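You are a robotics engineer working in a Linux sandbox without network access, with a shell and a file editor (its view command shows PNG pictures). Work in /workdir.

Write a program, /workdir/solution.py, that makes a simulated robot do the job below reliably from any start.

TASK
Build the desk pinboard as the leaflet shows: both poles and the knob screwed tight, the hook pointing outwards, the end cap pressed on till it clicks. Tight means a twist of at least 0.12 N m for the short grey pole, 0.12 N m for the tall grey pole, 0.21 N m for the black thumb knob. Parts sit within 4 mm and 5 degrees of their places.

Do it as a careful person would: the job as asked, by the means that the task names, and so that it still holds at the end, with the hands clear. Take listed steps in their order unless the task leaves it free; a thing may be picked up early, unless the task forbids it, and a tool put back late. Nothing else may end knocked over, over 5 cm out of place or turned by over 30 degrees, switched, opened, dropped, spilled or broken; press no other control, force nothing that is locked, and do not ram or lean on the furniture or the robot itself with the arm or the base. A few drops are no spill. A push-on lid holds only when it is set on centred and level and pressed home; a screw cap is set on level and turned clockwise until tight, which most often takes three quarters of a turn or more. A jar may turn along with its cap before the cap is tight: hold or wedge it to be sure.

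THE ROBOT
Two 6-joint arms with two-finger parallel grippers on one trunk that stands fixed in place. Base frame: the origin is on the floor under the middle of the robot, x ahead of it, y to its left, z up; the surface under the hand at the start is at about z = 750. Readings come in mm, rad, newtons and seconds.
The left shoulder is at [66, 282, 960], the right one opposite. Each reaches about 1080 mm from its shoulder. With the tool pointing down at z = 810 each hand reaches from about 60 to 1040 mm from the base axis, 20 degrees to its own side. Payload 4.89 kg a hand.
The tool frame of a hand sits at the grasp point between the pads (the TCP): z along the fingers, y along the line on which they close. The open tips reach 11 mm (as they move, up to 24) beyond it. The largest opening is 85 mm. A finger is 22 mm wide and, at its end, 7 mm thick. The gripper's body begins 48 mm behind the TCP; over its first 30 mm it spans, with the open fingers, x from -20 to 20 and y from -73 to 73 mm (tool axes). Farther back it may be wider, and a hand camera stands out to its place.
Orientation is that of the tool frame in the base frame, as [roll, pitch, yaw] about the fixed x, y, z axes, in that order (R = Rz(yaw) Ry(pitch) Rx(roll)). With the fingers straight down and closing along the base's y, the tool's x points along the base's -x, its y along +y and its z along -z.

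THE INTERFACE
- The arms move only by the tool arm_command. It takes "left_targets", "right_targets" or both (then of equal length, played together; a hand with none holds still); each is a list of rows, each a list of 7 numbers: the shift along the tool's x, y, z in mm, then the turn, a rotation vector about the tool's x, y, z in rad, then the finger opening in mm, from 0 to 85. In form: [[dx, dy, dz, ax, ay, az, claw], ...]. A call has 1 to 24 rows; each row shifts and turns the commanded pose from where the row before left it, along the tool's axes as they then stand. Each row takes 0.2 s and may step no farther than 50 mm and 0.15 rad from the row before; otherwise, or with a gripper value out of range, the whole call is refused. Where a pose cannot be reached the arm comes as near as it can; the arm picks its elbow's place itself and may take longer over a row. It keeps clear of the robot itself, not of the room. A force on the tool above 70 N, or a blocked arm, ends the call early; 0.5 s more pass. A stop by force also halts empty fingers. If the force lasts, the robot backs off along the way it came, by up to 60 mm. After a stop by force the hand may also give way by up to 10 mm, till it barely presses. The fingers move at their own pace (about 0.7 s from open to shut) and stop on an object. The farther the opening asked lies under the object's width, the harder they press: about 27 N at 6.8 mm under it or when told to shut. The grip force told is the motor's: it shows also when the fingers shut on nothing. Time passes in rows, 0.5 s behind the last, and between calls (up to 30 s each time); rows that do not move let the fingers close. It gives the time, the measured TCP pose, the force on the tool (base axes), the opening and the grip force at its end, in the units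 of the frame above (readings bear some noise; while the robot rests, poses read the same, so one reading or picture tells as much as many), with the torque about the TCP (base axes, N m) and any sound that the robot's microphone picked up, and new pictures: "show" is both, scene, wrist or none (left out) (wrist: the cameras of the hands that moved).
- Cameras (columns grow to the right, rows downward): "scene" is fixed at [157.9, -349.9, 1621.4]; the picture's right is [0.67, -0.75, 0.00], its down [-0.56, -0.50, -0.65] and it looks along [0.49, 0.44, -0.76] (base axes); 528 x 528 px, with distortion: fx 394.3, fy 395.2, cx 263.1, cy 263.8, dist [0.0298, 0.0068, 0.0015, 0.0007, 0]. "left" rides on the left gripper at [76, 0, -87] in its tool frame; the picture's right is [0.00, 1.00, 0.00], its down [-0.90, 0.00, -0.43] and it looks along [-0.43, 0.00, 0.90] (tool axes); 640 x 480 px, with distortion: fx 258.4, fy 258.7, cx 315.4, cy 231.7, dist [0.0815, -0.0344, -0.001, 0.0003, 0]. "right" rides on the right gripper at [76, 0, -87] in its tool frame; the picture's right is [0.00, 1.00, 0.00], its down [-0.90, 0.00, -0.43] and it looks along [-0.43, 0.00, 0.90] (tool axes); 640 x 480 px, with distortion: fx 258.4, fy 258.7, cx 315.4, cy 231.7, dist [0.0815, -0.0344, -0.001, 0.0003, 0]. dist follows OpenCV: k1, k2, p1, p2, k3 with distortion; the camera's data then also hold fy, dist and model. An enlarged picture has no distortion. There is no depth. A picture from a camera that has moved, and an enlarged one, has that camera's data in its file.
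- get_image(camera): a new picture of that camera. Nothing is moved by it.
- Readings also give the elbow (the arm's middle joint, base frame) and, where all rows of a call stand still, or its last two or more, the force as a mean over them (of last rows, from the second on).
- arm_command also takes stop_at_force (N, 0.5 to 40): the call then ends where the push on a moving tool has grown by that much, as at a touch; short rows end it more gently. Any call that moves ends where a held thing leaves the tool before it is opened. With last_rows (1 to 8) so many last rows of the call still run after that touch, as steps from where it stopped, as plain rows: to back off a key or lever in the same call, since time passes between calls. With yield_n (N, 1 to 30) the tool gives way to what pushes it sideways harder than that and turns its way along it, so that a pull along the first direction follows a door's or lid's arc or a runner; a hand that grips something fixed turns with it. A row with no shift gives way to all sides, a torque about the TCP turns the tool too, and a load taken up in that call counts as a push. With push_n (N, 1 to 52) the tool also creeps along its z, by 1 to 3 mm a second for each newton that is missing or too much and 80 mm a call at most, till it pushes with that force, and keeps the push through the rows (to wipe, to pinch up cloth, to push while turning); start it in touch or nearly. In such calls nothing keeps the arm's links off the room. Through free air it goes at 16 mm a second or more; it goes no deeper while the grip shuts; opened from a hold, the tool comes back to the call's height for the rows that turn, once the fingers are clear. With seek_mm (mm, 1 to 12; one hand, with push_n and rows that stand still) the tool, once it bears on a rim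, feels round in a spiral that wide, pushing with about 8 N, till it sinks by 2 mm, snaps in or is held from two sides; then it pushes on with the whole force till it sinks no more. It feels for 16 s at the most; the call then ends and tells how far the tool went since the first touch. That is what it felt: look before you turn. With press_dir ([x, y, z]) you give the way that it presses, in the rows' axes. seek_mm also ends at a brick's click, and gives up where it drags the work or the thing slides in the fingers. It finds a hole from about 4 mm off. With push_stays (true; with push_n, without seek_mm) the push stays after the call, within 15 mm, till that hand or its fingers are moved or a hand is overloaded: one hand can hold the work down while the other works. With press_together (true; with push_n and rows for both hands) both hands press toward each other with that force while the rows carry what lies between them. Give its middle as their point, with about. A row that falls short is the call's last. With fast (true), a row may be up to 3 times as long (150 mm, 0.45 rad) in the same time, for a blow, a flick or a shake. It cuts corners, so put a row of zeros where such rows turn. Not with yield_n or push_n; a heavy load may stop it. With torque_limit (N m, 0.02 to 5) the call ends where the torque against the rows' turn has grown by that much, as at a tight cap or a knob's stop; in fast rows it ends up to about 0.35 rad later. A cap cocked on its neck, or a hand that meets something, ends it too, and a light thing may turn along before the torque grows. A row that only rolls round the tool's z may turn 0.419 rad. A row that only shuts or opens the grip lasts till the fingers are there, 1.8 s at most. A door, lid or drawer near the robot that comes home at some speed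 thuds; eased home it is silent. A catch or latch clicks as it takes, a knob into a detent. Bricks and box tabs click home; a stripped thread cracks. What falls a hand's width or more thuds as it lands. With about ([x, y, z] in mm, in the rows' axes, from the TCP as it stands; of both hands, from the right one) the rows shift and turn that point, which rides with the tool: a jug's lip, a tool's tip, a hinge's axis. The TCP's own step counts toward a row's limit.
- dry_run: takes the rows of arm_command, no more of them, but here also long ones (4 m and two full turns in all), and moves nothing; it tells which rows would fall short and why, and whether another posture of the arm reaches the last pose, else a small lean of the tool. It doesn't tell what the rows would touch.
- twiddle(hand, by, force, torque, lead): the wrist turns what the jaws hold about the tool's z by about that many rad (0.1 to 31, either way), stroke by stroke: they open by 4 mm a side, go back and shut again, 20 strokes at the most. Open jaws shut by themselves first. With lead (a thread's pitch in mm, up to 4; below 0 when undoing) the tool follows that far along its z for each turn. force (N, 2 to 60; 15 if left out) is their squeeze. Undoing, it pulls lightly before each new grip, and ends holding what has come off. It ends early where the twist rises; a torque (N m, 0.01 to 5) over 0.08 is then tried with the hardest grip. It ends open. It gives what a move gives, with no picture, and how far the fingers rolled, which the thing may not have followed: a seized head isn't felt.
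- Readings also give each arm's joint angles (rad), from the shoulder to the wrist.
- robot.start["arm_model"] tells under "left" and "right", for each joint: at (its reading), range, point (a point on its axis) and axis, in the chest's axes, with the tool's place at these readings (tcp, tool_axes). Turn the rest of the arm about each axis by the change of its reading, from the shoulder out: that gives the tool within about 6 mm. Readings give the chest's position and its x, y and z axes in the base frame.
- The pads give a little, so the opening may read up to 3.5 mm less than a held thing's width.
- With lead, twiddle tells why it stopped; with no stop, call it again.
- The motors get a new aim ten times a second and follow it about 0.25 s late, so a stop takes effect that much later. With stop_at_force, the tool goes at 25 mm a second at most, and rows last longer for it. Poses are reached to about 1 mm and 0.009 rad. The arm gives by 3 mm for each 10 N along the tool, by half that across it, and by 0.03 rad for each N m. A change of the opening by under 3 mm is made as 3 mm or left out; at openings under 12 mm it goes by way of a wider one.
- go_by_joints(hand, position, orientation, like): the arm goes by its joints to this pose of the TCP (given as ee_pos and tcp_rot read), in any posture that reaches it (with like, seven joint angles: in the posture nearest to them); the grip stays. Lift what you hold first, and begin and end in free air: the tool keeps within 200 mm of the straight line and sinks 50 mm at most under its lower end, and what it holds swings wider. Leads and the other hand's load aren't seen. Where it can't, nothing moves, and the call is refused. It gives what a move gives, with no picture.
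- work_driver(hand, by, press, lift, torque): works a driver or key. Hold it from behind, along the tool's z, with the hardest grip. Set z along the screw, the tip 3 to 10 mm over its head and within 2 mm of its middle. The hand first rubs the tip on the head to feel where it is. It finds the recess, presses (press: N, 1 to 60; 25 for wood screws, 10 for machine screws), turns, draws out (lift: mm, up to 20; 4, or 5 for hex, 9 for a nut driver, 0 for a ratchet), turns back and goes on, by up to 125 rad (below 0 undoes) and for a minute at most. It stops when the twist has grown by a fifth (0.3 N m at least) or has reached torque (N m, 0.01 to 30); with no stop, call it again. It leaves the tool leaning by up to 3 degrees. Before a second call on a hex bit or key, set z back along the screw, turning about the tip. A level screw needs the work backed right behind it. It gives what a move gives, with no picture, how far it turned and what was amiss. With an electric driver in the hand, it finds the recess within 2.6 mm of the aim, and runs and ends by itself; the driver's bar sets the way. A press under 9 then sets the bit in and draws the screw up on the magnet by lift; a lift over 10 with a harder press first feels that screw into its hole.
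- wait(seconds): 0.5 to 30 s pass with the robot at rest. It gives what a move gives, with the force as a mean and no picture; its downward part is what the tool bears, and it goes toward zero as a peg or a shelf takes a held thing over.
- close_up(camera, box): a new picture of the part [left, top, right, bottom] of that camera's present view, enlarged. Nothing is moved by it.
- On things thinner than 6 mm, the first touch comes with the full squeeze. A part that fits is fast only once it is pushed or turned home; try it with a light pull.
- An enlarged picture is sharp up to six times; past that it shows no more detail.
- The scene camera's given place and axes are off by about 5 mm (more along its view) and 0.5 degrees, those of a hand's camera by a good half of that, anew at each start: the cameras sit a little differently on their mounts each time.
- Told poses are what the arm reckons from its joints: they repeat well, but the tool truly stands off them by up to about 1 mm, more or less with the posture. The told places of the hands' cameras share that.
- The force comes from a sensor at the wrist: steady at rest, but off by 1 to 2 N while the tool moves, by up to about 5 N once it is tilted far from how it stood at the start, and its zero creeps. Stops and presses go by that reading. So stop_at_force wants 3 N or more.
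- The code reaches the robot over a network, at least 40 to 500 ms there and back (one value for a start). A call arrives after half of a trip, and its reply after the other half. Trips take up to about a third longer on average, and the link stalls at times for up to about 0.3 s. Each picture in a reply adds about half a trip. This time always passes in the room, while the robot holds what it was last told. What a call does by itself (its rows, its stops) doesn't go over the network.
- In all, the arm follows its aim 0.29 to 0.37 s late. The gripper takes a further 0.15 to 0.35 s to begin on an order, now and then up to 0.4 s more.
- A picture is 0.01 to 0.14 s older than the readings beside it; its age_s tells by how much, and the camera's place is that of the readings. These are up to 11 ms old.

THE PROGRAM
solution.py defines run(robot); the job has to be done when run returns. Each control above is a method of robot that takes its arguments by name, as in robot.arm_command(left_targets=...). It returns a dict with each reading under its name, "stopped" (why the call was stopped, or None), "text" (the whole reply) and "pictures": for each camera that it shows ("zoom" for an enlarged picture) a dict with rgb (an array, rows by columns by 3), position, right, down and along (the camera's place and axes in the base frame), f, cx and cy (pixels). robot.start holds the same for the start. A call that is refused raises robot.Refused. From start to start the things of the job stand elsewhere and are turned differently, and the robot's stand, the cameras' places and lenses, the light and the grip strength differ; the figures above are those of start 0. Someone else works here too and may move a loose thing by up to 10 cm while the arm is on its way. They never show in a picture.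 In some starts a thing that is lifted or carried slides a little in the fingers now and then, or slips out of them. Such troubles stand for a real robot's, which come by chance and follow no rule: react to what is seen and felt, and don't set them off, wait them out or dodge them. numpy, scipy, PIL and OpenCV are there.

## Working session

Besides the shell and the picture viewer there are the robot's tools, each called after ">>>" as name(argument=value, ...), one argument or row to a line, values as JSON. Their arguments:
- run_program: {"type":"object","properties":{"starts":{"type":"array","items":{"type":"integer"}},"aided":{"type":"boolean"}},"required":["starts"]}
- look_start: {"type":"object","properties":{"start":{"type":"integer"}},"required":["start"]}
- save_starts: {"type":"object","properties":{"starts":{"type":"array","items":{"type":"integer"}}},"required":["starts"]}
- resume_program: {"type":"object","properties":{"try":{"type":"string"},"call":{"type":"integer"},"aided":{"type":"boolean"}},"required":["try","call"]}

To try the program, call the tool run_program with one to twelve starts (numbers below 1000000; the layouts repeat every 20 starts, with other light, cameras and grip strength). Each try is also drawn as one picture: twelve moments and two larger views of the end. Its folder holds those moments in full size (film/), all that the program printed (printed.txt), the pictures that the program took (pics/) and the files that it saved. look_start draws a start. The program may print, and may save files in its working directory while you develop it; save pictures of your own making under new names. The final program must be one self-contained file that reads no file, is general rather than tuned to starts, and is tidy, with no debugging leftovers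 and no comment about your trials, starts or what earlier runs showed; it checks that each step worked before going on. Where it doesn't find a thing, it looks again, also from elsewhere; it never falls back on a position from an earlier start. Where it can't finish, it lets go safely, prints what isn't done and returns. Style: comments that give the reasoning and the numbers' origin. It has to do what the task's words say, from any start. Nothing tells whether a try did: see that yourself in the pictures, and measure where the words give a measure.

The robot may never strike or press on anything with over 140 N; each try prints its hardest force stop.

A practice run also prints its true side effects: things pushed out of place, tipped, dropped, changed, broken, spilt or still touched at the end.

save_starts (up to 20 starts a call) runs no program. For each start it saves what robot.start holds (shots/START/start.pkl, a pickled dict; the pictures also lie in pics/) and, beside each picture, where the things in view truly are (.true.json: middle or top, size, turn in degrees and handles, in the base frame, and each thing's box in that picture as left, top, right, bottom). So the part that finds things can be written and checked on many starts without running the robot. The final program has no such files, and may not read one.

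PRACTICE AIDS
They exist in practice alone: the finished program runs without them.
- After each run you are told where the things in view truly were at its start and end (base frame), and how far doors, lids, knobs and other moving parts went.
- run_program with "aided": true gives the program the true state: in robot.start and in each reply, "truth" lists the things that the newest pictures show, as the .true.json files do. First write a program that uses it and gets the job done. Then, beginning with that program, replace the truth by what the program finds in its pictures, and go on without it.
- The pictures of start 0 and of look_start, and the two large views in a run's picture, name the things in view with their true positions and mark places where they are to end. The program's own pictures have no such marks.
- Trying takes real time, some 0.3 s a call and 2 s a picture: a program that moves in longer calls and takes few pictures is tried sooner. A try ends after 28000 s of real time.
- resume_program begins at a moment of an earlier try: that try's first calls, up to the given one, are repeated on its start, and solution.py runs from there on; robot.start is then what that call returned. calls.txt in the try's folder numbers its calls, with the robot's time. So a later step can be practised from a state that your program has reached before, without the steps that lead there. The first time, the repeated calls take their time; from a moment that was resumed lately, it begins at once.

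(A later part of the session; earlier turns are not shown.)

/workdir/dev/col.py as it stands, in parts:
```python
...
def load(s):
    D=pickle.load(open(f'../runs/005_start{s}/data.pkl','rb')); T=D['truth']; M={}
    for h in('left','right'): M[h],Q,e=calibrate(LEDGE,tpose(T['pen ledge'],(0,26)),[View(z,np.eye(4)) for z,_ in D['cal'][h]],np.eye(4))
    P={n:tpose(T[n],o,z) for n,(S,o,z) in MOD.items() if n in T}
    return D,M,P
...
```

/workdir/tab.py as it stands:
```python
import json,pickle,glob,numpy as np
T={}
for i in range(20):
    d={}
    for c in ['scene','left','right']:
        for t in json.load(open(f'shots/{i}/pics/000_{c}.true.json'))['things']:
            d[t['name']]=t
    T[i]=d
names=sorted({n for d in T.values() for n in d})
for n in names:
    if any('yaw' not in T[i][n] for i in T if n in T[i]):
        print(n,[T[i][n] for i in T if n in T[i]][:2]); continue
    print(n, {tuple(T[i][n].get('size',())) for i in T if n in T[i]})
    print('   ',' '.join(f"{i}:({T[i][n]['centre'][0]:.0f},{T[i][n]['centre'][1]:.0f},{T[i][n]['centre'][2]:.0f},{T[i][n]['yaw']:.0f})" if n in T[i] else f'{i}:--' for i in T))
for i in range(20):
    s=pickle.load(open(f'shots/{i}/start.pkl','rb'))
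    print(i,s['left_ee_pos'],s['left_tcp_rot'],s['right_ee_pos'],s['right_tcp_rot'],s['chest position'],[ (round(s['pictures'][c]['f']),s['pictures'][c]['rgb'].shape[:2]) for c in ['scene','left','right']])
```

```bash
cd /workdir && cat src/30_fit.py && cat dev/base.py dev/lib.py dev/col.py dev/show.py && python3 tab.py
```

```text
# ======================================================================================
# Pictures, and fitting a thing's edges to them
# ======================================================================================

class View:
    """An enlarged picture (these have no distortion) and the place of its camera."""

    def __init__(self, picture, mount, screens=()):
        self.rgb = np.asarray(picture["rgb"])
        self.f, self.centre = picture["f"], np.array([picture["cx"], picture["cy"]])
        axes = np.array([picture["right"], picture["down"], picture["along"]]).T
        self.told = frame(picture["position"], Rotation.from_matrix(axes).as_matrix())
        self.pose = self.told @ mount
        self.screens = list(screens)   # bodies that may be in the way, such as the fingers
        self._slopes = {}

    @property
    def eye(self):
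        return self.pose[:3, 3]

    def project(self, points):
        local = (points - self.eye) @ self.pose[:3, :3]
        return self.f * local[..., :2] / np.maximum(local[..., 2:], 1.0) + self.centre

    def shows(self, points, margin=4):
        pixels = self.project(points)
        size = np.array(self.rgb.shape[1::-1])
        inside = ((pixels > margin) & (pixels < size - 1 - margin)).all(-1)
        return inside & ~hidden(points, self.eye, self.screens)

    def scale(self, point):
        """Pixels to the mm at this point."""
        return self.f / max((point - self.eye) @ self.pose[:3, 2], 20.0)

    def edge_strength(self, pixels, normals, blur):
        """The colour step across edges with these normals, along one row of pixels each."""
        if blur not in self._slopes:
            smooth = cv2.GaussianBlur(self.rgb.astype(np.float32), (0, 0), blur)
            gain = 2.5 * math.hypot(blur, 1) / 8   # so that a clean step reads as its height
            self._slopes[blur] = [smooth] + [cv2.Sobel(smooth, -1, *axis, scale=gain)
                                             for axis in ((1, 0), (0, 1))]
        level, dx, dy = (sample(image, pixels) for image in self._slopes[blur])
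        nx, ny = normals[:, 0, None, None], normals[:, 1, None, None]
        across, along = (np.sqrt((slope ** 2).mean(-1))
                         for slope in (dx * nx + dy * ny, dy * nx - dx * ny))
        # As a share of the brightness there, an edge is as strong in the shade as in the light.
        return np.maximum(across - along, 0) / (level.mean((1, 2))[:, None] + 20)


def sample(image, pixels):
    pixels = pixels.astype(np.float32)
    return cv2.remap(image, pixels[..., 0], pixels[..., 1], cv2.INTER_LINEAR,
                     borderMode=cv2.BORDER_REPLICATE)


class Edges:
    """The points on a thing's edges that one view should show, for a guess of its pose."""

    def __init__(self, view, solids, pose, spacing=5):
        self.view = view
        self.scale = view.scale(apply(pose, (solids[0].low + solids[0].high) / 2))
        eye = apply(inverse(pose), view.eye)
        pieces = [piece for solid in solids if solid.edges
                  for piece in solid.outline(eye, max(spacing / self.scale, 0.7))]
        local, ways = (np.vstack(column) for column in zip(*pieces))
        seen = ~hidden(local, eye, [(np.eye(4), solids)]) & view.shows(apply(pose, local))
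        self.local = local[seen]
        self.pixels = view.project(apply(pose, self.local))
        ways = view.project(apply(pose, self.local + 0.1 * ways[seen])) - self.pixels
        self.normals = unit(ways[:, ::-1] * [1, -1] + 1e-12)

    def __len__(self):
        return len(self.local)

    def slopes(self, pose_of, values):
        """How far each point moves across its edge, in pixels, for each of the values."""
        columns = []
        for step in 1e-4 * np.eye(len(values)):
            moved = self.view.project(apply(pose_of(values + step), self.local))
            columns.append(((moved - self.pixels) * self.normals).sum(-1) / 1e-4)
        return np.array(columns).T

    def profile(self, reach, blur):
        """Edge strength along each point's normal, and the offsets that it was read at."""
        offsets = np.arange(-math.ceil(reach) - 1, math.ceil(reach) + 1.1, 0.5)
        pixels = self.pixels[:, None] + offsets[:, None] * self.normals[:, None]
        return self.view.edge_strength(pixels, self.normals, blur), offsets

    def match(self, reach):
        """The offset to the likeliest edge within reach pixels, and a weight for it."""
        strength, offsets = self.profile(reach, 1.2)
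        before, here, after = strength[:, :-2], strength[:, 1:-1], strength[:, 2:]
        peaks = np.where((here >= before) & (here > after), clear_edge(here), 0)
        best = (peaks * np.exp(-(offsets[1:-1] / reach) ** 2)).argmax(1)
        a, b, c, weight = (m[np.arange(len(self)), best] for m in (before, here, after, peaks))
        return offsets[best + 1] + 0.25 * (c - a) / np.maximum(2 * b - a - c, 1e-6), weight


def clear_edge(strength):
    """0 for grain (steps of 1 or 2 %), toward 1 for a clear edge (from about 10 %)."""
    return strength ** 2 / (strength ** 2 + 0.05 ** 2)


Fit = namedtuple("Fit", "pose support count")


def fit(solids, guess, views, spread, about=None, search=True):
    """Move a thing from the guess till its edges lie on those in the views.

    spread: how far off the guess may be, in three shifts and three turns along the axes
    of the frame `about` (the room's axes at the thing's origin if left out). The result's
    support is the share of the `count` edge points in view that found an edge.
    """
    about = frame(guess[:3, 3]) if about is None else about
    spread = np.array(spread, float)
    free = np.eye(6)[spread > 0] * spread
    rest = inverse(about) @ guess

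    def pose_of(values):
        return about @ twist(values @ free) @ rest

    def edges_at(values, spacing=5):
        found = (Edges(view, solids, pose_of(values), spacing) for view in views)
        return [edges for edges in found if len(edges) > 3]

    values = np.zeros(len(free))
    if search:
        values = coarse_search(edges_at(values, 8), pose_of, len(free))
    for reach_mm, reach_px in ((1.5, 4), (1.0, 3), (0.6, 2.5), (0.4, 2), (0.4, 2)):
        normal, pull = np.eye(len(free)), -values
        for edges in edges_at(values):
            reach = max(reach_mm * edges.scale, reach_px)
            offset, weight = edges.match(reach)
            slopes = edges.slopes(pose_of, values)
            # Neighbouring points share their errors, so each counts as good to 3 pixels.
            weight = weight / (1 + (2 * offset / reach) ** 2) / 3 ** 2
            normal += slopes.T @ (slopes * weight[:, None])
            pull += slopes.T @ (offset * weight)
        values = values + np.linalg.solve(normal, pull)
    hits = []
    for edges in edges_at(values):
        tolerance = max(0.5 * edges.scale, 1.5)
        offset, weight = edges.match(tolerance)
        hits.extend(weight * (np.abs(offset) < tolerance))
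    return Fit(pose_of(values), float(np.mean(hits)) if hits else 0.0, len(hits))


def coarse_search(all_edges, pose_of, size):
    """Try many poses within the spread, so that no edge locks on to its neighbour."""
    values = np.zeros(size)
    tables = []
    for edges in all_edges:
        slopes = edges.slopes(pose_of, values)
        reach = min(np.abs(slopes).sum(1).max(), 150)
        blur = float(np.clip(round(0.5 * edges.scale), 1.2, 3))
        strength, offsets = edges.profile(reach, blur)
        tables.append((slopes, clear_edge(strength), offsets))
    if not tables:
        return values
    trials = np.random.default_rng(0).uniform(-1, 1, (2500, size))
    for _ in range(3):
        score = 0
        for slopes, clear, offsets in tables:
            index = np.rint((trials @ slopes.T - offsets[0]) * 2).astype(int)
            score = score + clear[np.arange(len(clear)), np.clip(index, 0, len(offsets) - 1)].sum(1)
        best = trials[np.argsort(-score * (1 - 0.03 * (trials ** 2).mean(1)))[:25]]
        scatter = np.random.default_rng(1).normal(0, 0.06, (40, 1, size))
        trials = np.vstack([best, (best + scatter).reshape(-1, size)])
    return best[0]


def calibrate(solids, pose, views, mount):
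    """Find how a hand's camera truly sits, from views of one thing at several wrist turns.

    Turning the wrist swings the camera round the tool's true axis, which shows where that
    axis lies in the camera's frame; the thing's known size gives the distance. Returns the
    mount's correction, the thing's pose and the remaining error in pixels.
    """
    # The mount is off by about 3 mm and 0.3 degrees; the arm's reckoning tilts the desk a bit.
    spread = np.array([3, 3, 3, 0.006, 0.006, 0.006, 10, 10, 0.01, 0.002, 0.002, 0.05])
    matches = []
    for view in views:
        own = fit(solids, pose, [view], (8, 8, 3, 0.004, 0.004, 0.03))
        edges = Edges(view, solids, own.pose)
        offset, weight = edges.match(2.5)
        matches.append((view, edges, edges.pixels + offset[:, None] * edges.normals, weight))

    def poses_of(values):
        step = values * spread
        return twist(step[:6]), frame(pose[:3, 3]) @ twist(step[6:]) @ frame(axes=pose[:3, :3])

    def errors(values):
        correction, thing = poses_of(values)
        result = []
        for view, edges, found, _ in matches:
            view.pose = view.told @ mount @ correction
            result.append(((view.project(apply(thing, edges.local)) - found) * edges.normals).sum(1))
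        return np.concatenate(result)

    values, weight = np.zeros(12), np.concatenate([match[3] for match in matches])
    for tolerance in (20, 5, 1, 1, 1):
        error = errors(values)
        slopes = np.array([errors(values + step) - error for step in 1e-4 * np.eye(12)]).T / 1e-4
        weighted = slopes.T * weight / (1 + (error / tolerance) ** 2) / 3 ** 2
        values -= np.linalg.solve(weighted @ slopes + np.eye(12), weighted @ error + values)
    error = np.abs(errors(values))
    correction, thing = poses_of(values)
    return mount @ correction, thing, float(np.median(error[weight > 0.5]))

import math
import numpy as np
import cv2
from scipy.spatial.transform import Rotation as Rot
from PIL import Image

def Rz(a):
    c,s=math.cos(a),math.sin(a); return np.array([[c,-s,0],[s,c,0],[0,0,1.]])
def Ry(a):
    c,s=math.cos(a),math.sin(a); return np.array([[c,0,s],[0,1.,0],[-s,0,c]])
def Rx(a):
    c,s=math.cos(a),math.sin(a); return np.array([[1.,0,0],[0,c,-s],[0,s,c]])
DOWN=np.diag([-1.,1,-1])
class Bot:
    def __init__(s,robot):
        s.r=robot; s.last=robot.start; s.claw={h:min(85,robot.start[h+'_gripper_width']) for h in('left','right')}
    def pose(s,h):
        return np.array(s.last[h+'_ee_pos'],float),Rot.from_euler('xyz',s.last[h+'_tcp_rot']).as_matrix()
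    def rows(s,h,p,R,claw=None,step=40,astep=0.14):
        p0,R0=s.pose(h)
        claw=s.claw[h] if claw is None else claw
        rv=Rot.from_matrix(R0.T@R).as_rotvec()
        n=max(1,int(np.ceil(np.linalg.norm(p-p0)/step)),int(np.ceil(np.linalg.norm(rv)/astep)))
        rows=[];Rc=R0
        for i in range(n):
            rows.append([*map(float,Rc.T@(p-p0)/n),*map(float,rv/n),float(claw)])
            Rc=Rc@Rot.from_rotvec(rv/n).as_matrix()
        s.claw[h]=claw
        return rows
    def move(s,h,p,R,claw=None,step=40,astep=0.14,show='none',**kw):
        rows=s.rows(h,np.array(p,float),R,claw,step,astep)
        while rows:
            s.last=s.r.arm_command(**{h+'_targets':rows[:24]},show=show if len(rows)<=24 else 'none',**kw); rows=rows[24:]
            if s.last['stopped']: print('STOP',s.last['stopped']); break
        return s.last
CAM_P=np.array([76.,0,-87])
def project(pic,P):
    P=np.atleast_2d(np.asarray(P,float))-pic['position']
    z=P@pic['along']; x=P@pic['right']/z; y=P@pic['down']/z
    if 'dist' in pic:
        k1,k2,p1,p2,k3=pic['dist']; r2=x*x+y*y; g=1+k1*r2+k2*r2**2+k3*r2**3
        x,y=x*g+2*p1*x*y+p2*(r2+2*x*x),y*g+p1*(r2+2*y*y)+2*p2*x*y
    return np.stack([pic['f']*x+pic['cx'],pic.get('fy',pic['f'])*y+pic['cy']],-1)
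def cam_of(b,h):
    s=b.r.start['pictures'][h]; p0=np.array(b.r.start[h+'_ee_pos']);R0=Rot.from_euler('xyz',b.r.start[h+'_tcp_rot']).as_matrix()
    p,R=b.pose(h); M=R@R0.T
    c={k:v for k,v in s.items() if k!='rgb'}
    c['position']=p+M@(s['position']-p0)
    for k in('right','down','along'): c[k]=M@s[k]
    return c
def zoom(b,h,P,size):
    c=cam_of(b,h); u,v=project(c,P)[0]; d=np.linalg.norm(np.array(P)-c['position'])
    w=max(size*c['f']/d,640/6.); hh=w*.75
    l=min(max(u-w/2,0),640-w); t=min(max(v-hh/2,0),480-hh)
    return b.r.close_up(camera=h,box=[int(l),int(t),int(l+w),int(t+hh)])['pictures']['zoom']
def look(b,h,P,dist,tilt=0,yaw=0,claw=85):
    "camera axis tilted by tilt from straight down (toward +x at yaw 0)"
    R=Rz(math.radians(yaw))@Ry(-math.radians(tilt-25.5))@DOWN
    al=R@np.array([-.431,0,.902])
    p=np.array(P,float)-al*dist-R@CAM_P
    return b.move(h,p,R,claw)
import glob,pickle,sys
for f in sorted(glob.glob('/workdir/src/*.py')): exec(compile(open(f).read(),f,'exec'))
from show import mont
np.set_printoptions(precision=2,suppress=True,linewidth=170)
def draw(view,solids,pose,im=None,col=(255,0,0),up=1):
    im=cv2.resize(view.rgb,None,fx=up,fy=up,interpolation=cv2.INTER_CUBIC) if im is None else im
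    e=Edges(view,solids,pose)
    for u,v in (e.pixels+.5)*up-.5: cv2.circle(im,(int(round(u*16)),int(round(v*16))),12,col,-1,cv2.LINE_AA,4)
    return im
def tpose(t,off=(0,0),z=750):
    R=turn(z=math.radians(t['yaw'])); return frame(np.array([*t['centre'][:2],z])+R@[*off,0],R)
from lib import *
MOD={'pinboard base':(BASE,(0,23.3),750),'pen ledge':(LEDGE,(0,26),750),'short grey pole':(pole(145,32),(0,0),756),'tall grey pole':(pole(187,32),(0,0),756),
'pink felt panel':(PANEL,(0,0),756),'purple spacer':(SPACER,(0,0),750),'headset hook':(HOOK,(23.3,0),750),'cream end cap':(CAP,(0,0),750),'small maple shelf':(SHELF,(0,0),750),
'black thumb knob':(KNOB,(0,0),750),'teal pen cup':(CUP,(0,0),750),'pole block':([Box((-60,60),(-30,30),(0,36),'wood')],(0,0),750),
'board wiper':([Box((-50,50),(-20,20),(15,21),'blue')],(0,0),750),'panel rest':([Box((-74,74),(-26,26),(0,6),'wood')],(0,0),750)}
def load(s):
    D=pickle.load(open(f'../runs/005_start{s}/data.pkl','rb')); T=D['truth']; M={}
    for h in('left','right'): M[h],Q,e=calibrate(LEDGE,tpose(T['pen ledge'],(0,26)),[View(z,np.eye(4)) for z,_ in D['cal'][h]],np.eye(4))
    P={n:tpose(T[n],o,z) for n,(S,o,z) in MOD.items() if n in T}
    return D,M,P
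if __name__=='__main__':
  rng=np.random.default_rng(0); out={}
  for s in range(10):
    D,M,P=load(s)
    for h,z in D['survey']:
        v=View(z,M[h]); v.screens=[(v.told@inverse(frame((76,0,-87),np.array([[0,1,0],[-.902,0,-.431],[-.431,0,.902]]).T)),gripper(85))]
        im=np.log(cv2.GaussianBlur(v.rgb.astype(np.float32),(0,0),1)+8)
        F=np.dstack([im[...,1],im[...,0]-im[...,1],im[...,2]-im[...,1]])
        w=np.array(D['truth']['board wiper']['centre'])
        G=np.c_[rng.uniform(w[0]-100,w[0]+210,3000),rng.uniform(w[1]+40,w[1]+1050,3000),np.full(3000,750)]
        bodies=[(P[n],MOD[n][0]) for n in P]
        G=G[v.shows(G)&~hidden(G,v.eye,bodies)]
        if len(G)<50: continue
        tab=sample(F,v.project(G)[None])[0]; ref=np.median(tab,0)
        out.setdefault('table',[]).append(tab[:300]-ref); out.setdefault('ref',[]).append(ref[None])
        for n in P:
            for so in MOD[n][0]:
                if not so.colour: continue
                Q=rng.uniform(so.low,so.high,(600,3)); Q=Q[so.distance(Q)<-1.2]; Q=apply(P[n],Q)
                if not len(Q): continue
                Q=Q[v.shows(Q)&~hidden(Q,v.eye,[(P[m],MOD[m][0]) for m in P if m!=n])]
                if len(Q)<10: continue
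                near=np.argsort(np.linalg.norm(G-Q.mean(0),axis=1))[:60]
                r=ref.copy(); r[0]=np.median(tab[near,0])
                out.setdefault(n+' '+so.colour,[]).append(sample(F,v.project(Q[:100])[None])[0]-r)
  for k,v in out.items():
    a=np.vstack(v); m=np.array([np.median(x,0) for x in v])
    print(f'{k:26s}',*[f'{c}{np.percentile(a[:,i],[3,25,50,75,97])}' for i,c in enumerate('Lab')])
import numpy as np,cv2
def mont(ims,cols,out='/workdir/pics/a.png',sc=1,flip=True):
    ims=[np.ascontiguousarray(i[::-1,::-1]) if flip else i for i in ims]
    if sc!=1: ims=[cv2.resize(i,None,fx=sc,fy=sc,interpolation=cv2.INTER_AREA) for i in ims]
    h=max(i.shape[0] for i in ims);w=max(i.shape[1] for i in ims)
    M=np.zeros((h*((len(ims)+cols-1)//cols),w*cols,3),np.uint8)
    for k,i in enumerate(ims): M[k//cols*h:k//cols*h+i.shape[0],k%cols*w:k%cols*w+i.shape[1]]=i
    cv2.imwrite(out,M[...,::-1])
black thumb knob {(32.0, 32.0, 21.0)}
    0:(505,-131,760,168) 1:(547,-110,760,5) 2:(489,-167,760,169) 3:(756,-368,760,64) 4:(727,-274,760,68) 5:(570,-160,760,-142) 6:(714,-212,760,-16) 7:(586,-230,760,89) 8:(596,-345,760,98) 9:(501,-397,760,160) 10:(737,-188,760,82) 11:(557,-175,760,-45) 12:(559,-316,760,68) 13:(764,-156,760,0) 14:(530,-173,760,81) 15:(608,-214,760,-19) 16:(690,-53,760,-19) 17:(513,-317,760,-147) 18:(593,-190,760,170) 19:(537,-156,760,-22)
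board wiper {(105.0, 45.0, 21.0)}
    0:(560,-485,760,4) 1:(460,-385,760,4) 2:(460,-485,760,4) 3:(560,-485,760,4) 4:(660,-385,760,4) 5:(560,-485,760,4) 6:(610,-485,760,4) 7:(660,-485,760,4) 8:(510,-435,760,4) 9:(560,-485,760,4) 10:(560,-485,760,4) 11:(560,-485,760,4) 12:-- 13:(610,-435,760,4) 14:(560,-485,760,4) 15:(610,-385,760,4) 16:(660,-385,760,4) 17:(560,-485,760,4) 18:(610,-385,760,4) 19:(510,-385,760,4)
brown kit box lid flap [{'name': 'brown kit box lid flap', 'centre': [640.0, -582.0, 751.0], 'handles': [[640.0, -567.0, 751.0]], 'moves': 'turns', 'axis': [1.0, 0.0, 0.0], 'pivot': [640.0, -604.0, 751.0], 'now': 0.0, 'shut_open': [90.0, 0.0], 'box': [146, 99, 211, 232]}]
cream end cap {(24.0, 24.0, 20.0)}
    0:(561,-156,760,-77) 1:(562,-44,760,51) 2:(574,-160,760,-55) 3:(578,-332,760,-85) 4:(708,-155,760,85) 5:(550,-348,760,-154) 6:(713,-159,760,71) 7:(592,-174,760,-146) 8:(490,-105,760,178) 9:(488,-193,760,104) 10:(630,-201,760,61) 11:(575,-327,760,-76) 12:(542,-158,760,-4) 13:(591,-333,760,90) 14:(661,-391,760,-147) 15:(639,-303,760,-31) 16:(709,-320,760,-1) 17:(576,-112,760,107) 18:(641,-118,760,-19) 19:(534,-60,760,23)
headset hook {(74.0, 27.0, 22.0)}
    0:(889,271,761,86) 1:(453,614,761,72) 2:(611,403,761,-129) 3:(549,497,761,-86) 4:(668,553,761,7) 5:(690,345,761,-104) 6:(723,323,761,-151) 7:(754,451,761,95) 8:(499,496,761,-21) 9:(713,322,761,-106) 10:(680,354,761,-100) 11:(868,200,761,93) 12:(887,148,761,124) 13:(723,588,761,-176) 14:(673,331,761,68) 15:(709,393,761,175) 16:(645,622,761,22) 17:(848,177,761,-155) 18:(742,505,761,-103) 19:(776,480,761,84)
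kit box leaflet {(420.0, 136.0, 290.0)}
    0:-- 1:-- 2:-- 3:(861,-680,895,-90) 4:-- 5:-- 6:-- 7:-- 8:-- 9:-- 10:-- 11:-- 12:-- 13:-- 14:-- 15:-- 16:-- 17:-- 18:-- 19:--
panel rest {(152.0, 56.0, 28.0)}
    0:(776,353,764,-89) 1:(557,499,764,-95) 2:(699,357,764,-93) 3:-- 4:(932,429,764,-96) 5:(828,332,764,-95) 6:(853,366,764,-72) 7:-- 8:(707,412,764,-80) 9:(817,330,764,-99) 10:(773,333,764,-99) 11:(663,297,764,-76) 12:(806,375,764,-90) 13:-- 14:(810,328,764,-85) 15:(807,445,764,-90) 16:-- 17:(761,357,764,-93) 18:-- 19:(647,487,764,-72)
pen ledge {(300.0, 82.0, 20.0)}
    0:(519,93,760,-87) 1:(433,171,760,-89) 2:(408,71,760,-90) 3:(530,-53,760,-84) 4:(623,181,760,96) 5:(529,60,760,-87) 6:(578,48,760,96) 7:(624,85,760,-91) 8:(482,99,760,-88) 9:(517,31,760,-90) 10:(528,-14,760,90) 11:(539,31,760,-91) 12:(586,33,760,-90) 13:(576,46,760,-89) 14:(516,41,760,-95) 15:(583,110,760,-91) 16:(622,141,760,-95) 17:(546,84,760,92) 18:(587,135,760,-94) 19:(489,150,760,-90)
pinboard base {(320.0, 100.0, 31.0)}
    0:(666,-25,765,-89) 1:(550,164,765,-92) 2:(570,43,765,-90) 3:(689,-26,765,-80) 4:(766,142,765,-87) 5:(648,74,765,-90) 6:(712,50,765,-90) 7:(761,55,765,-86) 8:(645,57,765,102) 9:(659,45,765,-89) 10:(657,74,765,95) 11:(682,-31,765,85) 12:(716,30,765,-93) 13:(699,68,765,-89) 14:(650,14,765,-95) 15:(722,104,765,-82) 16:(757,154,765,-87) 17:(684,8,765,-91) 18:(735,113,765,-95) 19:(602,146,765,-89)
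pinboard leaflet {(420.0, 136.0, 290.0)}
    0:(817,-101,895,-92) 1:(759,40,895,-90) 2:(739,-115,895,-90) 3:-- 4:(947,42,895,-94) 5:(845,-133,895,-91) 6:(909,-60,895,-90) 7:-- 8:(809,-10,895,-90) 9:(843,-152,895,-91) 10:(845,-50,895,-89) 11:(835,-135,895,-88) 12:(908,-135,895,-90) 13:(887,34,895,-88) 14:(838,-79,895,-92) 15:-- 16:(904,44,895,-89) 17:(855,-88,895,-92) 18:(909,40,895,-90) 19:(809,40,895,-90)
pink felt panel {(295.0, 25.0, 120.0)}
    0:(776,353,816,-89) 1:(557,499,816,-95) 2:(699,357,816,-93) 3:(748,347,816,-100) 4:(932,429,816,-96) 5:(828,332,816,-95) 6:(853,366,816,-72) 7:(922,345,816,-93) 8:(707,412,816,-80) 9:(817,330,816,-99) 10:(773,333,816,-99) 11:(663,297,816,-76) 12:(806,375,816,-90) 13:(860,411,816,-94) 14:(810,328,816,-85) 15:(807,445,816,-90) 16:(886,455,816,-89) 17:(761,357,816,-93) 18:(867,421,816,-98) 19:(647,487,816,-72)
pole block {(120.0, 60.0, 36.0)}
    0:(657,-297,768,-85) 1:(528,-231,768,-70) 2:(554,-319,768,-97) 3:(685,-295,768,-90) 4:(798,-135,768,-75) 5:(686,-291,768,-77) 6:(779,-337,768,-93) 7:(668,-209,768,-95) 8:(550,-235,768,-90) 9:(700,-322,768,-93) 10:(697,-311,768,-100) 11:(694,-294,768,-80) 12:(688,-327,768,-92) 13:(633,-216,768,-61) 14:(640,-280,768,-76) 15:(729,-153,768,-104) 16:(727,-160,768,-119) 17:(713,-311,768,-74) 18:(765,-231,768,-106) 19:(675,-148,768,-73)
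purple spacer {(24.0, 24.0, 45.0)}
    0:(492,-196,772,110) 1:(644,120,772,165) 2:(721,-380,772,-80) 3:(548,-284,772,-7) 4:(636,-39,772,-50) 5:(737,-130,772,174) 6:(803,0,772,-37) 7:(703,-386,772,61) 8:(480,-167,772,9) 9:(688,-183,772,112) 10:(636,-420,772,179) 11:(488,-275,772,-99) 12:(809,14,772,76) 13:(666,-357,772,-180) 14:(478,-261,772,-15) 15:(585,-264,772,86) 16:(598,-310,772,112) 17:(536,-200,772,167) 18:(716,-120,772,167) 19:(695,28,772,7)
short grey pole {(16.0, 16.0, 145.0)}
    0:(654,-265,828,-85) 1:(517,-201,828,-70) 2:(558,-287,828,-97) 3:(685,-263,828,-90) 4:(789,-104,828,-75) 5:(679,-260,828,-77) 6:(781,-305,828,-93) 7:(671,-177,828,-95) 8:(550,-203,828,-90) 9:(701,-290,828,-93) 10:(702,-279,828,-100) 11:(688,-263,828,-80) 12:(689,-295,828,-92) 13:(618,-188,828,-61) 14:(632,-249,828,-76) 15:(737,-122,828,-104) 16:(742,-132,828,-119) 17:(704,-281,828,-74) 18:(774,-200,828,-106) 19:(665,-117,828,-73)
small maple shelf {(120.0, 120.0, 23.0)}
    0:(565,354,761,-70) 1:(406,452,761,-50) 2:(453,311,761,16) 3:(573,361,761,63) 4:(671,423,761,-81) 5:(537,348,761,-10) 6:(690,435,761,-1) 7:(604,352,761,29) 8:(513,389,761,92) 9:(556,386,761,83) 10:(540,367,761,-164) 11:(522,415,761,-24) 12:(604,295,761,-112) 13:(698,368,761,77) 14:(540,376,761,8) 15:(592,363,761,-92) 16:(688,470,761,-116) 17:(619,322,761,10) 18:(595,497,761,-28) 19:(510,390,761,-92)
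tall grey pole {(16.0, 16.0, 202.0)}
    0:(660,-328,857,-85) 1:(539,-261,857,-70) 2:(550,-351,857,-97) 3:(685,-327,857,-90) 4:(806,-166,857,-75) 5:(693,-323,857,-77) 6:(778,-369,857,-93) 7:(665,-240,857,-95) 8:(550,-267,857,-90) 9:(698,-354,857,-93) 10:(692,-342,857,-100) 11:(699,-326,857,-80) 12:(687,-359,857,-92) 13:(649,-244,857,-61) 14:(648,-311,857,-76) 15:(721,-184,857,-104) 16:(711,-188,857,-119) 17:(722,-342,857,-74) 18:(756,-262,857,-106) 19:(684,-178,857,-73)
teal pen cup {(40.0, 40.0, 62.0)}
    0:(641,504,781,-143) 1:(722,462,781,-172) 2:(588,490,781,-78) 3:(872,237,781,176) 4:(787,543,781,108) 5:(550,510,781,102) 6:(621,295,781,83) 7:(664,513,781,-123) 8:(588,563,781,67) 9:(628,499,781,46) 10:(536,523,781,-11) 11:(774,501,781,26) 12:(722,292,781,81) 13:(783,503,781,-134) 14:(571,483,781,4) 15:(893,414,781,-43) 16:(784,638,781,-112) 17:(551,432,781,-15) 18:(765,610,781,-66) 19:(506,617,781,165)
yellow card pack {(76.0, 51.0, 20.0)}
    0:(700,-485,760,-6) 1:(600,-385,760,-6) 2:(600,-485,760,-6) 3:(700,-485,760,-6) 4:-- 5:(700,-485,760,-6) 6:(750,-485,760,-6) 7:-- 8:-- 9:(700,-485,760,-6) 10:(700,-485,760,-6) 11:(700,-485,760,-6) 12:-- 13:(750,-435,760,-6) 14:-- 15:-- 16:-- 17:(700,-485,760,-6) 18:-- 19:(650,-385,760,-6)
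0 [575.2, 307.6, 1113.7] [-3.141, 0.0, 3.141] [658.6, -239.6, 1082.3] [-3.14, 0.0, 3.141] [-0.1, 0.0, 960.1] [(394, (528, 528)), (258, (480, 640)), (258, (480, 640))]
1 [670.7, 423.3, 1096.9] [3.141, 0.0, 3.14] [548.0, -116.6, 1108.4] [-3.141, -0.002, 3.142] [0.0, 0.0, 960.1] [(662, (528, 528)), (258, (480, 640)), (258, (480, 640))]
2 [496.1, 261.1, 1081.8] [3.141, 0.0, -3.141] [565.6, -178.7, 1027.2] [3.14, 0.0, 3.142] [-0.1, -0.1, 960.0] [(698, (528, 528)), (258, (480, 640)), (258, (480, 640))]
3 [547.2, 121.8, 1108.1] [-3.142, 0.0, 3.141] [636.3, -403.7, 1021.6] [3.142, 0.002, 3.142] [0.0, 0.1, 960.0] [(632, (528, 528)), (258, (480, 640)), (258, (480, 640))]
4 [718.8, 353.0, 1019.7] [-3.141, 0.0, -3.141] [526.0, -194.6, 1110.0] [3.14, 0.002, 3.14] [-0.1, -0.0, 960.0] [(502, (528, 528)), (258, (480, 640)), (258, (480, 640))]
5 [675.3, 307.3, 1033.1] [3.142, 0.002, 3.142] [578.3, -179.3, 1033.1] [-3.14, -0.001, -3.136] [0.1, -0.0, 960.1] [(481, (528, 528)), (258, (480, 640)), (258, (480, 640))]
6 [656.1, 361.1, 1097.2] [3.141, 0.0, -3.142] [688.8, -260.4, 1027.4] [3.14, 0.0, 3.14] [0.0, -0.0, 959.9] [(413, (528, 528)), (258, (480, 640)), (258, (480, 640))]
7 [520.3, 208.0, 1104.7] [3.14, 0.0, 3.138] [511.5, -231.3, 1025.6] [3.141, 0.0, 3.138] [0.0, -0.0, 959.9] [(423, (528, 528)), (258, (480, 640)), (258, (480, 640))]
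8 [557.9, 284.3, 1069.8] [3.142, 0.0, -3.142] [531.4, -178.5, 1110.7] [3.14, 0.0, 3.14] [0.0, -0.1, 960.1] [(435, (528, 528)), (258, (480, 640)), (258, (480, 640))]
9 [586.6, 233.6, 1017.3] [-3.141, 0.0, -3.141] [669.4, -340.1, 1024.8] [-3.14, 0.0, 3.141] [-0.0, 0.2, 960.1] [(601, (528, 528)), (258, (480, 640)), (258, (480, 640))]
10 [642.9, 273.1, 1073.1] [3.142, 0.0, -3.141] [622.1, -283.2, 1118.6] [-3.142, 0.0, -3.141] [-0.1, -0.0, 959.9] [(386, (528, 528)), (258, (480, 640)), (258, (480, 640))]
11 [558.2, 218.0, 1037.6] [-3.141, 0.0, -3.141] [581.5, -288.7, 1051.6] [3.14, 0.0, 3.14] [0.1, 0.0, 959.8] [(520, (528, 528)), (258, (480, 640)), (258, (480, 640))]
12 [621.1, 271.7, 1102.1] [-3.139, -0.002, -3.141] [528.8, -187.1, 1093.1] [3.14, 0.0, 3.142] [0.0, -0.3, 959.9] [(570, (528, 528)), (258, (480, 640)), (258, (480, 640))]
13 [582.5, 343.2, 1108.9] [-3.141, -0.002, -3.141] [585.3, -195.7, 1081.4] [-3.142, 0.0, 3.14] [-0.1, 0.1, 960.0] [(505, (528, 528)), (258, (480, 640)), (258, (480, 640))]
14 [623.4, 278.3, 1118.5] [-3.142, 0.0, -3.141] [529.2, -185.6, 1061.9] [-3.141, 0.002, 3.14] [-0.1, -0.0, 959.9] [(698, (528, 528)), (258, (480, 640)), (258, (480, 640))]
15 [521.6, 327.9, 1065.6] [-3.142, 0.002, 3.14] [533.6, -171.3, 1116.5] [-3.141, 0.0, -3.14] [0.0, 0.1, 959.9] [(453, (528, 528)), (258, (480, 640)), (258, (480, 640))]
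16 [593.8, 355.4, 1121.4] [-3.141, 0.0, 3.141] [545.7, -127.8, 1059.2] [3.14, 0.0, -3.142] [0.0, 0.1, 960.0] [(529, (528, 528)), (258, (480, 640)), (258, (480, 640))]
17 [659.1, 226.3, 1057.2] [3.141, 0.0, 3.141] [591.3, -231.0, 1025.5] [-3.141, 0.0, -3.141] [0.0, 0.0, 960.1] [(510, (528, 528)), (258, (480, 640)), (258, (480, 640))]
18 [578.1, 371.4, 1112.4] [-3.142, 0.0, 3.142] [551.4, -100.7, 1077.2] [3.142, 0.0, 3.14] [-0.0, 0.1, 959.9] [(683, (528, 528)), (258, (480, 640)), (258, (480, 640))]
19 [592.5, 416.2, 1106.7] [3.141, 0.0, -3.142] [557.3, -62.7, 1026.1] [-3.141, 0.002, -3.141] [0.2, 0.0, 960.2] [(698, (528, 528)), (258, (480, 640)), (258, (480, 640))]
```

View /workdir/start0/pics/000_scene.png

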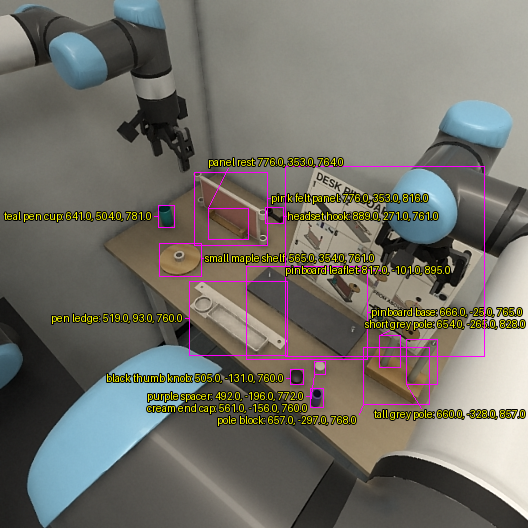

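```bash
cd /workdir && cat solution.py | tail -60; ls runs runs/007_start9 runs/005_start0 dev pics; python3 -c "
import pickle
d=pickle.load(open('shots/0/start.pkl','rb'))
print(d.keys())
import pprint
pprint.pprint(d['arm_model'],width=200,compact=True)
print(d['text'][:1500] if 'text' in d else '')
"
```

```text
def look(b,h,P,dist,tilt=0,yaw=0,claw=85):
    "camera axis tilted by tilt from straight down (toward +x at yaw 0)"
    R=Rz(math.radians(yaw))@Ry(-math.radians(tilt-25.5))@DOWN
    al=R@np.array([-.431,0,.902])
    p=np.array(P,float)-al*dist-R@CAM_P
    return b.move(h,p,R,claw)
import pickle
def run(robot):
    b=Bot(robot)
    T={t['name']:t for t in robot.start['truth']}
    D={'cal':{'left':[],'right':[]},'parts':{},'fingers':[]}
    C={n:np.array(t['centre']) for n,t in T.items()}
    def shot(h,n,P,size):
        D['parts'].setdefault(n,[]).append((h,zoom(b,h,P,size)))
    def ax(n):
        a=math.radians(T[n]['yaw']); return np.array([math.cos(a),math.sin(a),0])
    b.move('right',[450,-420,1200],DOWN)
    L=C['pen ledge']
    for h in ('left','right'):
        for yaw,dy in ((0,0),(-85,0),(85,0),(0,-100 if h=='right' else 100)):
            b.move(h,[L[0],L[1]+dy,1060],Rz(math.radians(yaw))@DOWN)
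            D['cal'][h].append((zoom(b,h,L,480),b.pose(h)))
        if h=='left':
            for tilt in (10,40):
                for d in (-105,105):
                    look(b,h,L+d*ax('pen ledge'),240,tilt); shot(h,'pen ledge',L+d*ax('pen ledge'),140)
            B=C['pinboard base']
            for tilt in (10,50):
                for d in (-125,125):
                    look(b,h,B+d*ax('pinboard base'),240,tilt); shot(h,'pinboard base',B+d*ax('pinboard base'),170)
            b.move(h,[550,300,1050],DOWN)
            for n,sz in (('small maple shelf',170),('headset hook',110)):
                for tilt in (10,45):
                    look(b,h,C[n],260,tilt); shot(h,n,C[n],sz)
            n='teal pen cup'
            for tilt in (25,45):
                b.move(h,[C[n][0]-(0 if tilt==25 else 160),400,1000],DOWN); shot(h,n,C[n],110)
            n='pink felt panel'
            for x,z in ((800,1050),(620,980)):
                b.move(h,[x,C[n][1],z],DOWN)
                for d in (-135,135): shot(h,n,C[n]+d*ax(n),200)
        else:
            for n in ('cream end cap','black thumb knob','purple spacer'):
                b.move(h,[500,-250,1080],DOWN)
                for tilt in (10,45):
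                    look(b,h,C[n],330 if tilt==10 else 220,tilt); shot(h,n,C[n],70)
            b.move(h,[500,-320,1080],DOWN)
            P=C['pole block']
            for x,z in ((P[0]+60,1080),(P[0]-120,1000),(P[0]-160,900)):
                b.move(h,[x,P[1],z],DOWN)
                shot(h,'pole block',P,170); shot(h,'short grey pole',C['short grey pole']+[0,0,50],70); shot(h,'tall grey pole',C['tall grey pole']+[0,0,70],70)
            b.move(h,[500,-320,1080],DOWN)
            b.move(h,[620,-150,1050],DOWN)
            shot(h,'pinboard leaflet',[830,-150,850],700)
            for w in (85,50,30,16):
                b.move(h,[620,-150,1050],DOWN,claw=w)
                D['fingers'].append((b.last['right_gripper_width'],b.pose(h),robot.close_up(camera=h,box=[100,150,540,480])['pictures']['zoom']))
        b.move(h,[450,420 if h=='left' else -420,1200],DOWN)
    D['truth']=T
    pickle.dump(D,open('data.pkl','wb'))
dev:
base.py
col.py
dims.py
lib.py
mont.py
rect.py
show.py
t1.py
t2.py

pics:
a.png
b.png
c.png
m_scene0.png
m_scene1.png

runs:
002_start12
003_start12
004_start12
005_start0
005_start1
005_start2
005_start3
005_start4
005_start5
005_start6
005_start7
005_start8
005_start9
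006_start12
007_start9

runs/005_start0:
calls.txt
data.pkl
film
film.png
pics
printed.txt
solution.py

runs/007_start9:
calls.txt
data.pkl
film
film.png
pics
printed.txt
solution.py
dict_keys(['stopped', 'text', 't', 'left_ee_pos', 'left_tcp_rot', 'left_ft_force', 'left_ft_torque', 'left_gripper_width', 'left_gripper_force', 'left_joint angles', 'left_elbow', 'right_ee_pos', 'right_tcp_rot', 'right_ft_force', 'right_ft_torque', 'right_gripper_width', 'right_gripper_force', 'right_joint angles', 'right_elbow', 'chest position', 'chest axes', 'pictures', 'arm_model'])
{'left': {'at': [-0.04259, 0.04451, 0.0, 1.60029, 1.64515, 1.57045, -0.04259],
          'axis': [[0.0, 0.0, -1.0], [-0.0427, 0.9991, 0.0], [0.0, 0.0, 0.0], [-0.0427, 0.9991, 0.0], [0.0427, -0.9991, 0.0], [0.9991, 0.0427, 0.0003], [-0.0003, 0.0003, 1.0]],
          'point': [[60.0, 420.0, 0.0], [65.9, 282.1, 0.0], [65.9, 282.1, 0.0], [79.2, 413.8, 424.6], [469.8, 430.5, 395.6], [475.2, 303.6, 395.6], [575.1, 307.8, 295.6]],
          'range': [[-2.96706, 2.96706], [-1.65806, 1.95477], [0.0, 0.0], [0.03491, 2.86234], [-1.15192, 4.76475], [-2.96706, 2.96706], [-3.05433, 3.05433]],
          'slides': [False, False, False, False, False, False, False],
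          'tcp': [575.2, 307.8, 153.5],
          'tool_axes': [[-1.0, -0.0001, -0.0003], [-0.0001, 1.0, -0.0003], [0.0003, -0.0003, -1.0]]},
 'right': {'at': [0.07732, 0.28885, 0.0, 1.39225, 1.6811, 1.57167, 0.07732],
           'axis': [[0.0, 0.0, 1.0], [-0.0772, 0.997, 0.0], [0.0, 0.0, 0.0], [-0.0772, 0.997, 0.0], [0.0772, -0.997, 0.0], [-0.997, -0.0772, -0.0001], [0.0002, -0.0009, -1.0]],
           'point': [[60.0, -420.0, 0.0], [49.4, -282.4, 0.0], [49.4, -282.4, 0.0], [180.1, -403.7, 407.4], [568.6, -373.6, 364.3], [558.8, -247.0, 364.3], [658.5, -239.4, 264.3]],
           'range': [[-2.96706, 2.96706], [-1.65806, 1.95477], [0.0, 0.0], [0.03491, 2.86234], [-1.15192, 4.76475], [-2.96706, 2.96706], [-3.05433, 3.05433]],
           'slides': [False, False, False, False, False, False, False],
           'tcp': [658.5, -239.5, 122.3],
           'tool_axes': [[-1.0, 0.0001, -0.0002], [0.0001, 1.0, -0.0009], [0.0002, -0.0009, -1.0]]}}
t: 0.0
left_ee_pos: [575.2, 307.6, 1113.7]
left_tcp_rot: [-3.141, 0.0, 3.141]
left_ft_force: [0.0, 0.0, 0.0]
left_ft_torque: [0.0, 0.0, 0.0]
left_gripper_width: 85.0
left_gripper_force: 0.0
left_joint angles: [-0.042, 0.045, 0.0, 1.6, 1.646, 1.571, -0.042]
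left_elbow: [78.9, 413.9, 1385.1]
right_ee_pos: [658.6, -239.6, 1082.3]
right_tcp_rot: [-3.14, 0.0, 3.141]
right_ft_force: [0.0, 0.0, 0.0]
right_ft_torque: [0.0, 0.0, 0.0]
right_gripper_width: 85.0
right_gripper_force: 0.1
right_joint angles: [0.077, 0.288, 0.0, 1.393, 1.681, 1.573, 0.077]
right_elbow: [180.0, -404.2, 1367.0]
chest position: [-0.1, 0.0, 960.1]
chest axes: [[1.0, -0.0002, 0.0], [0.0002, 1.0, 0.0], [0.0, 0.0, 1.0]]
```

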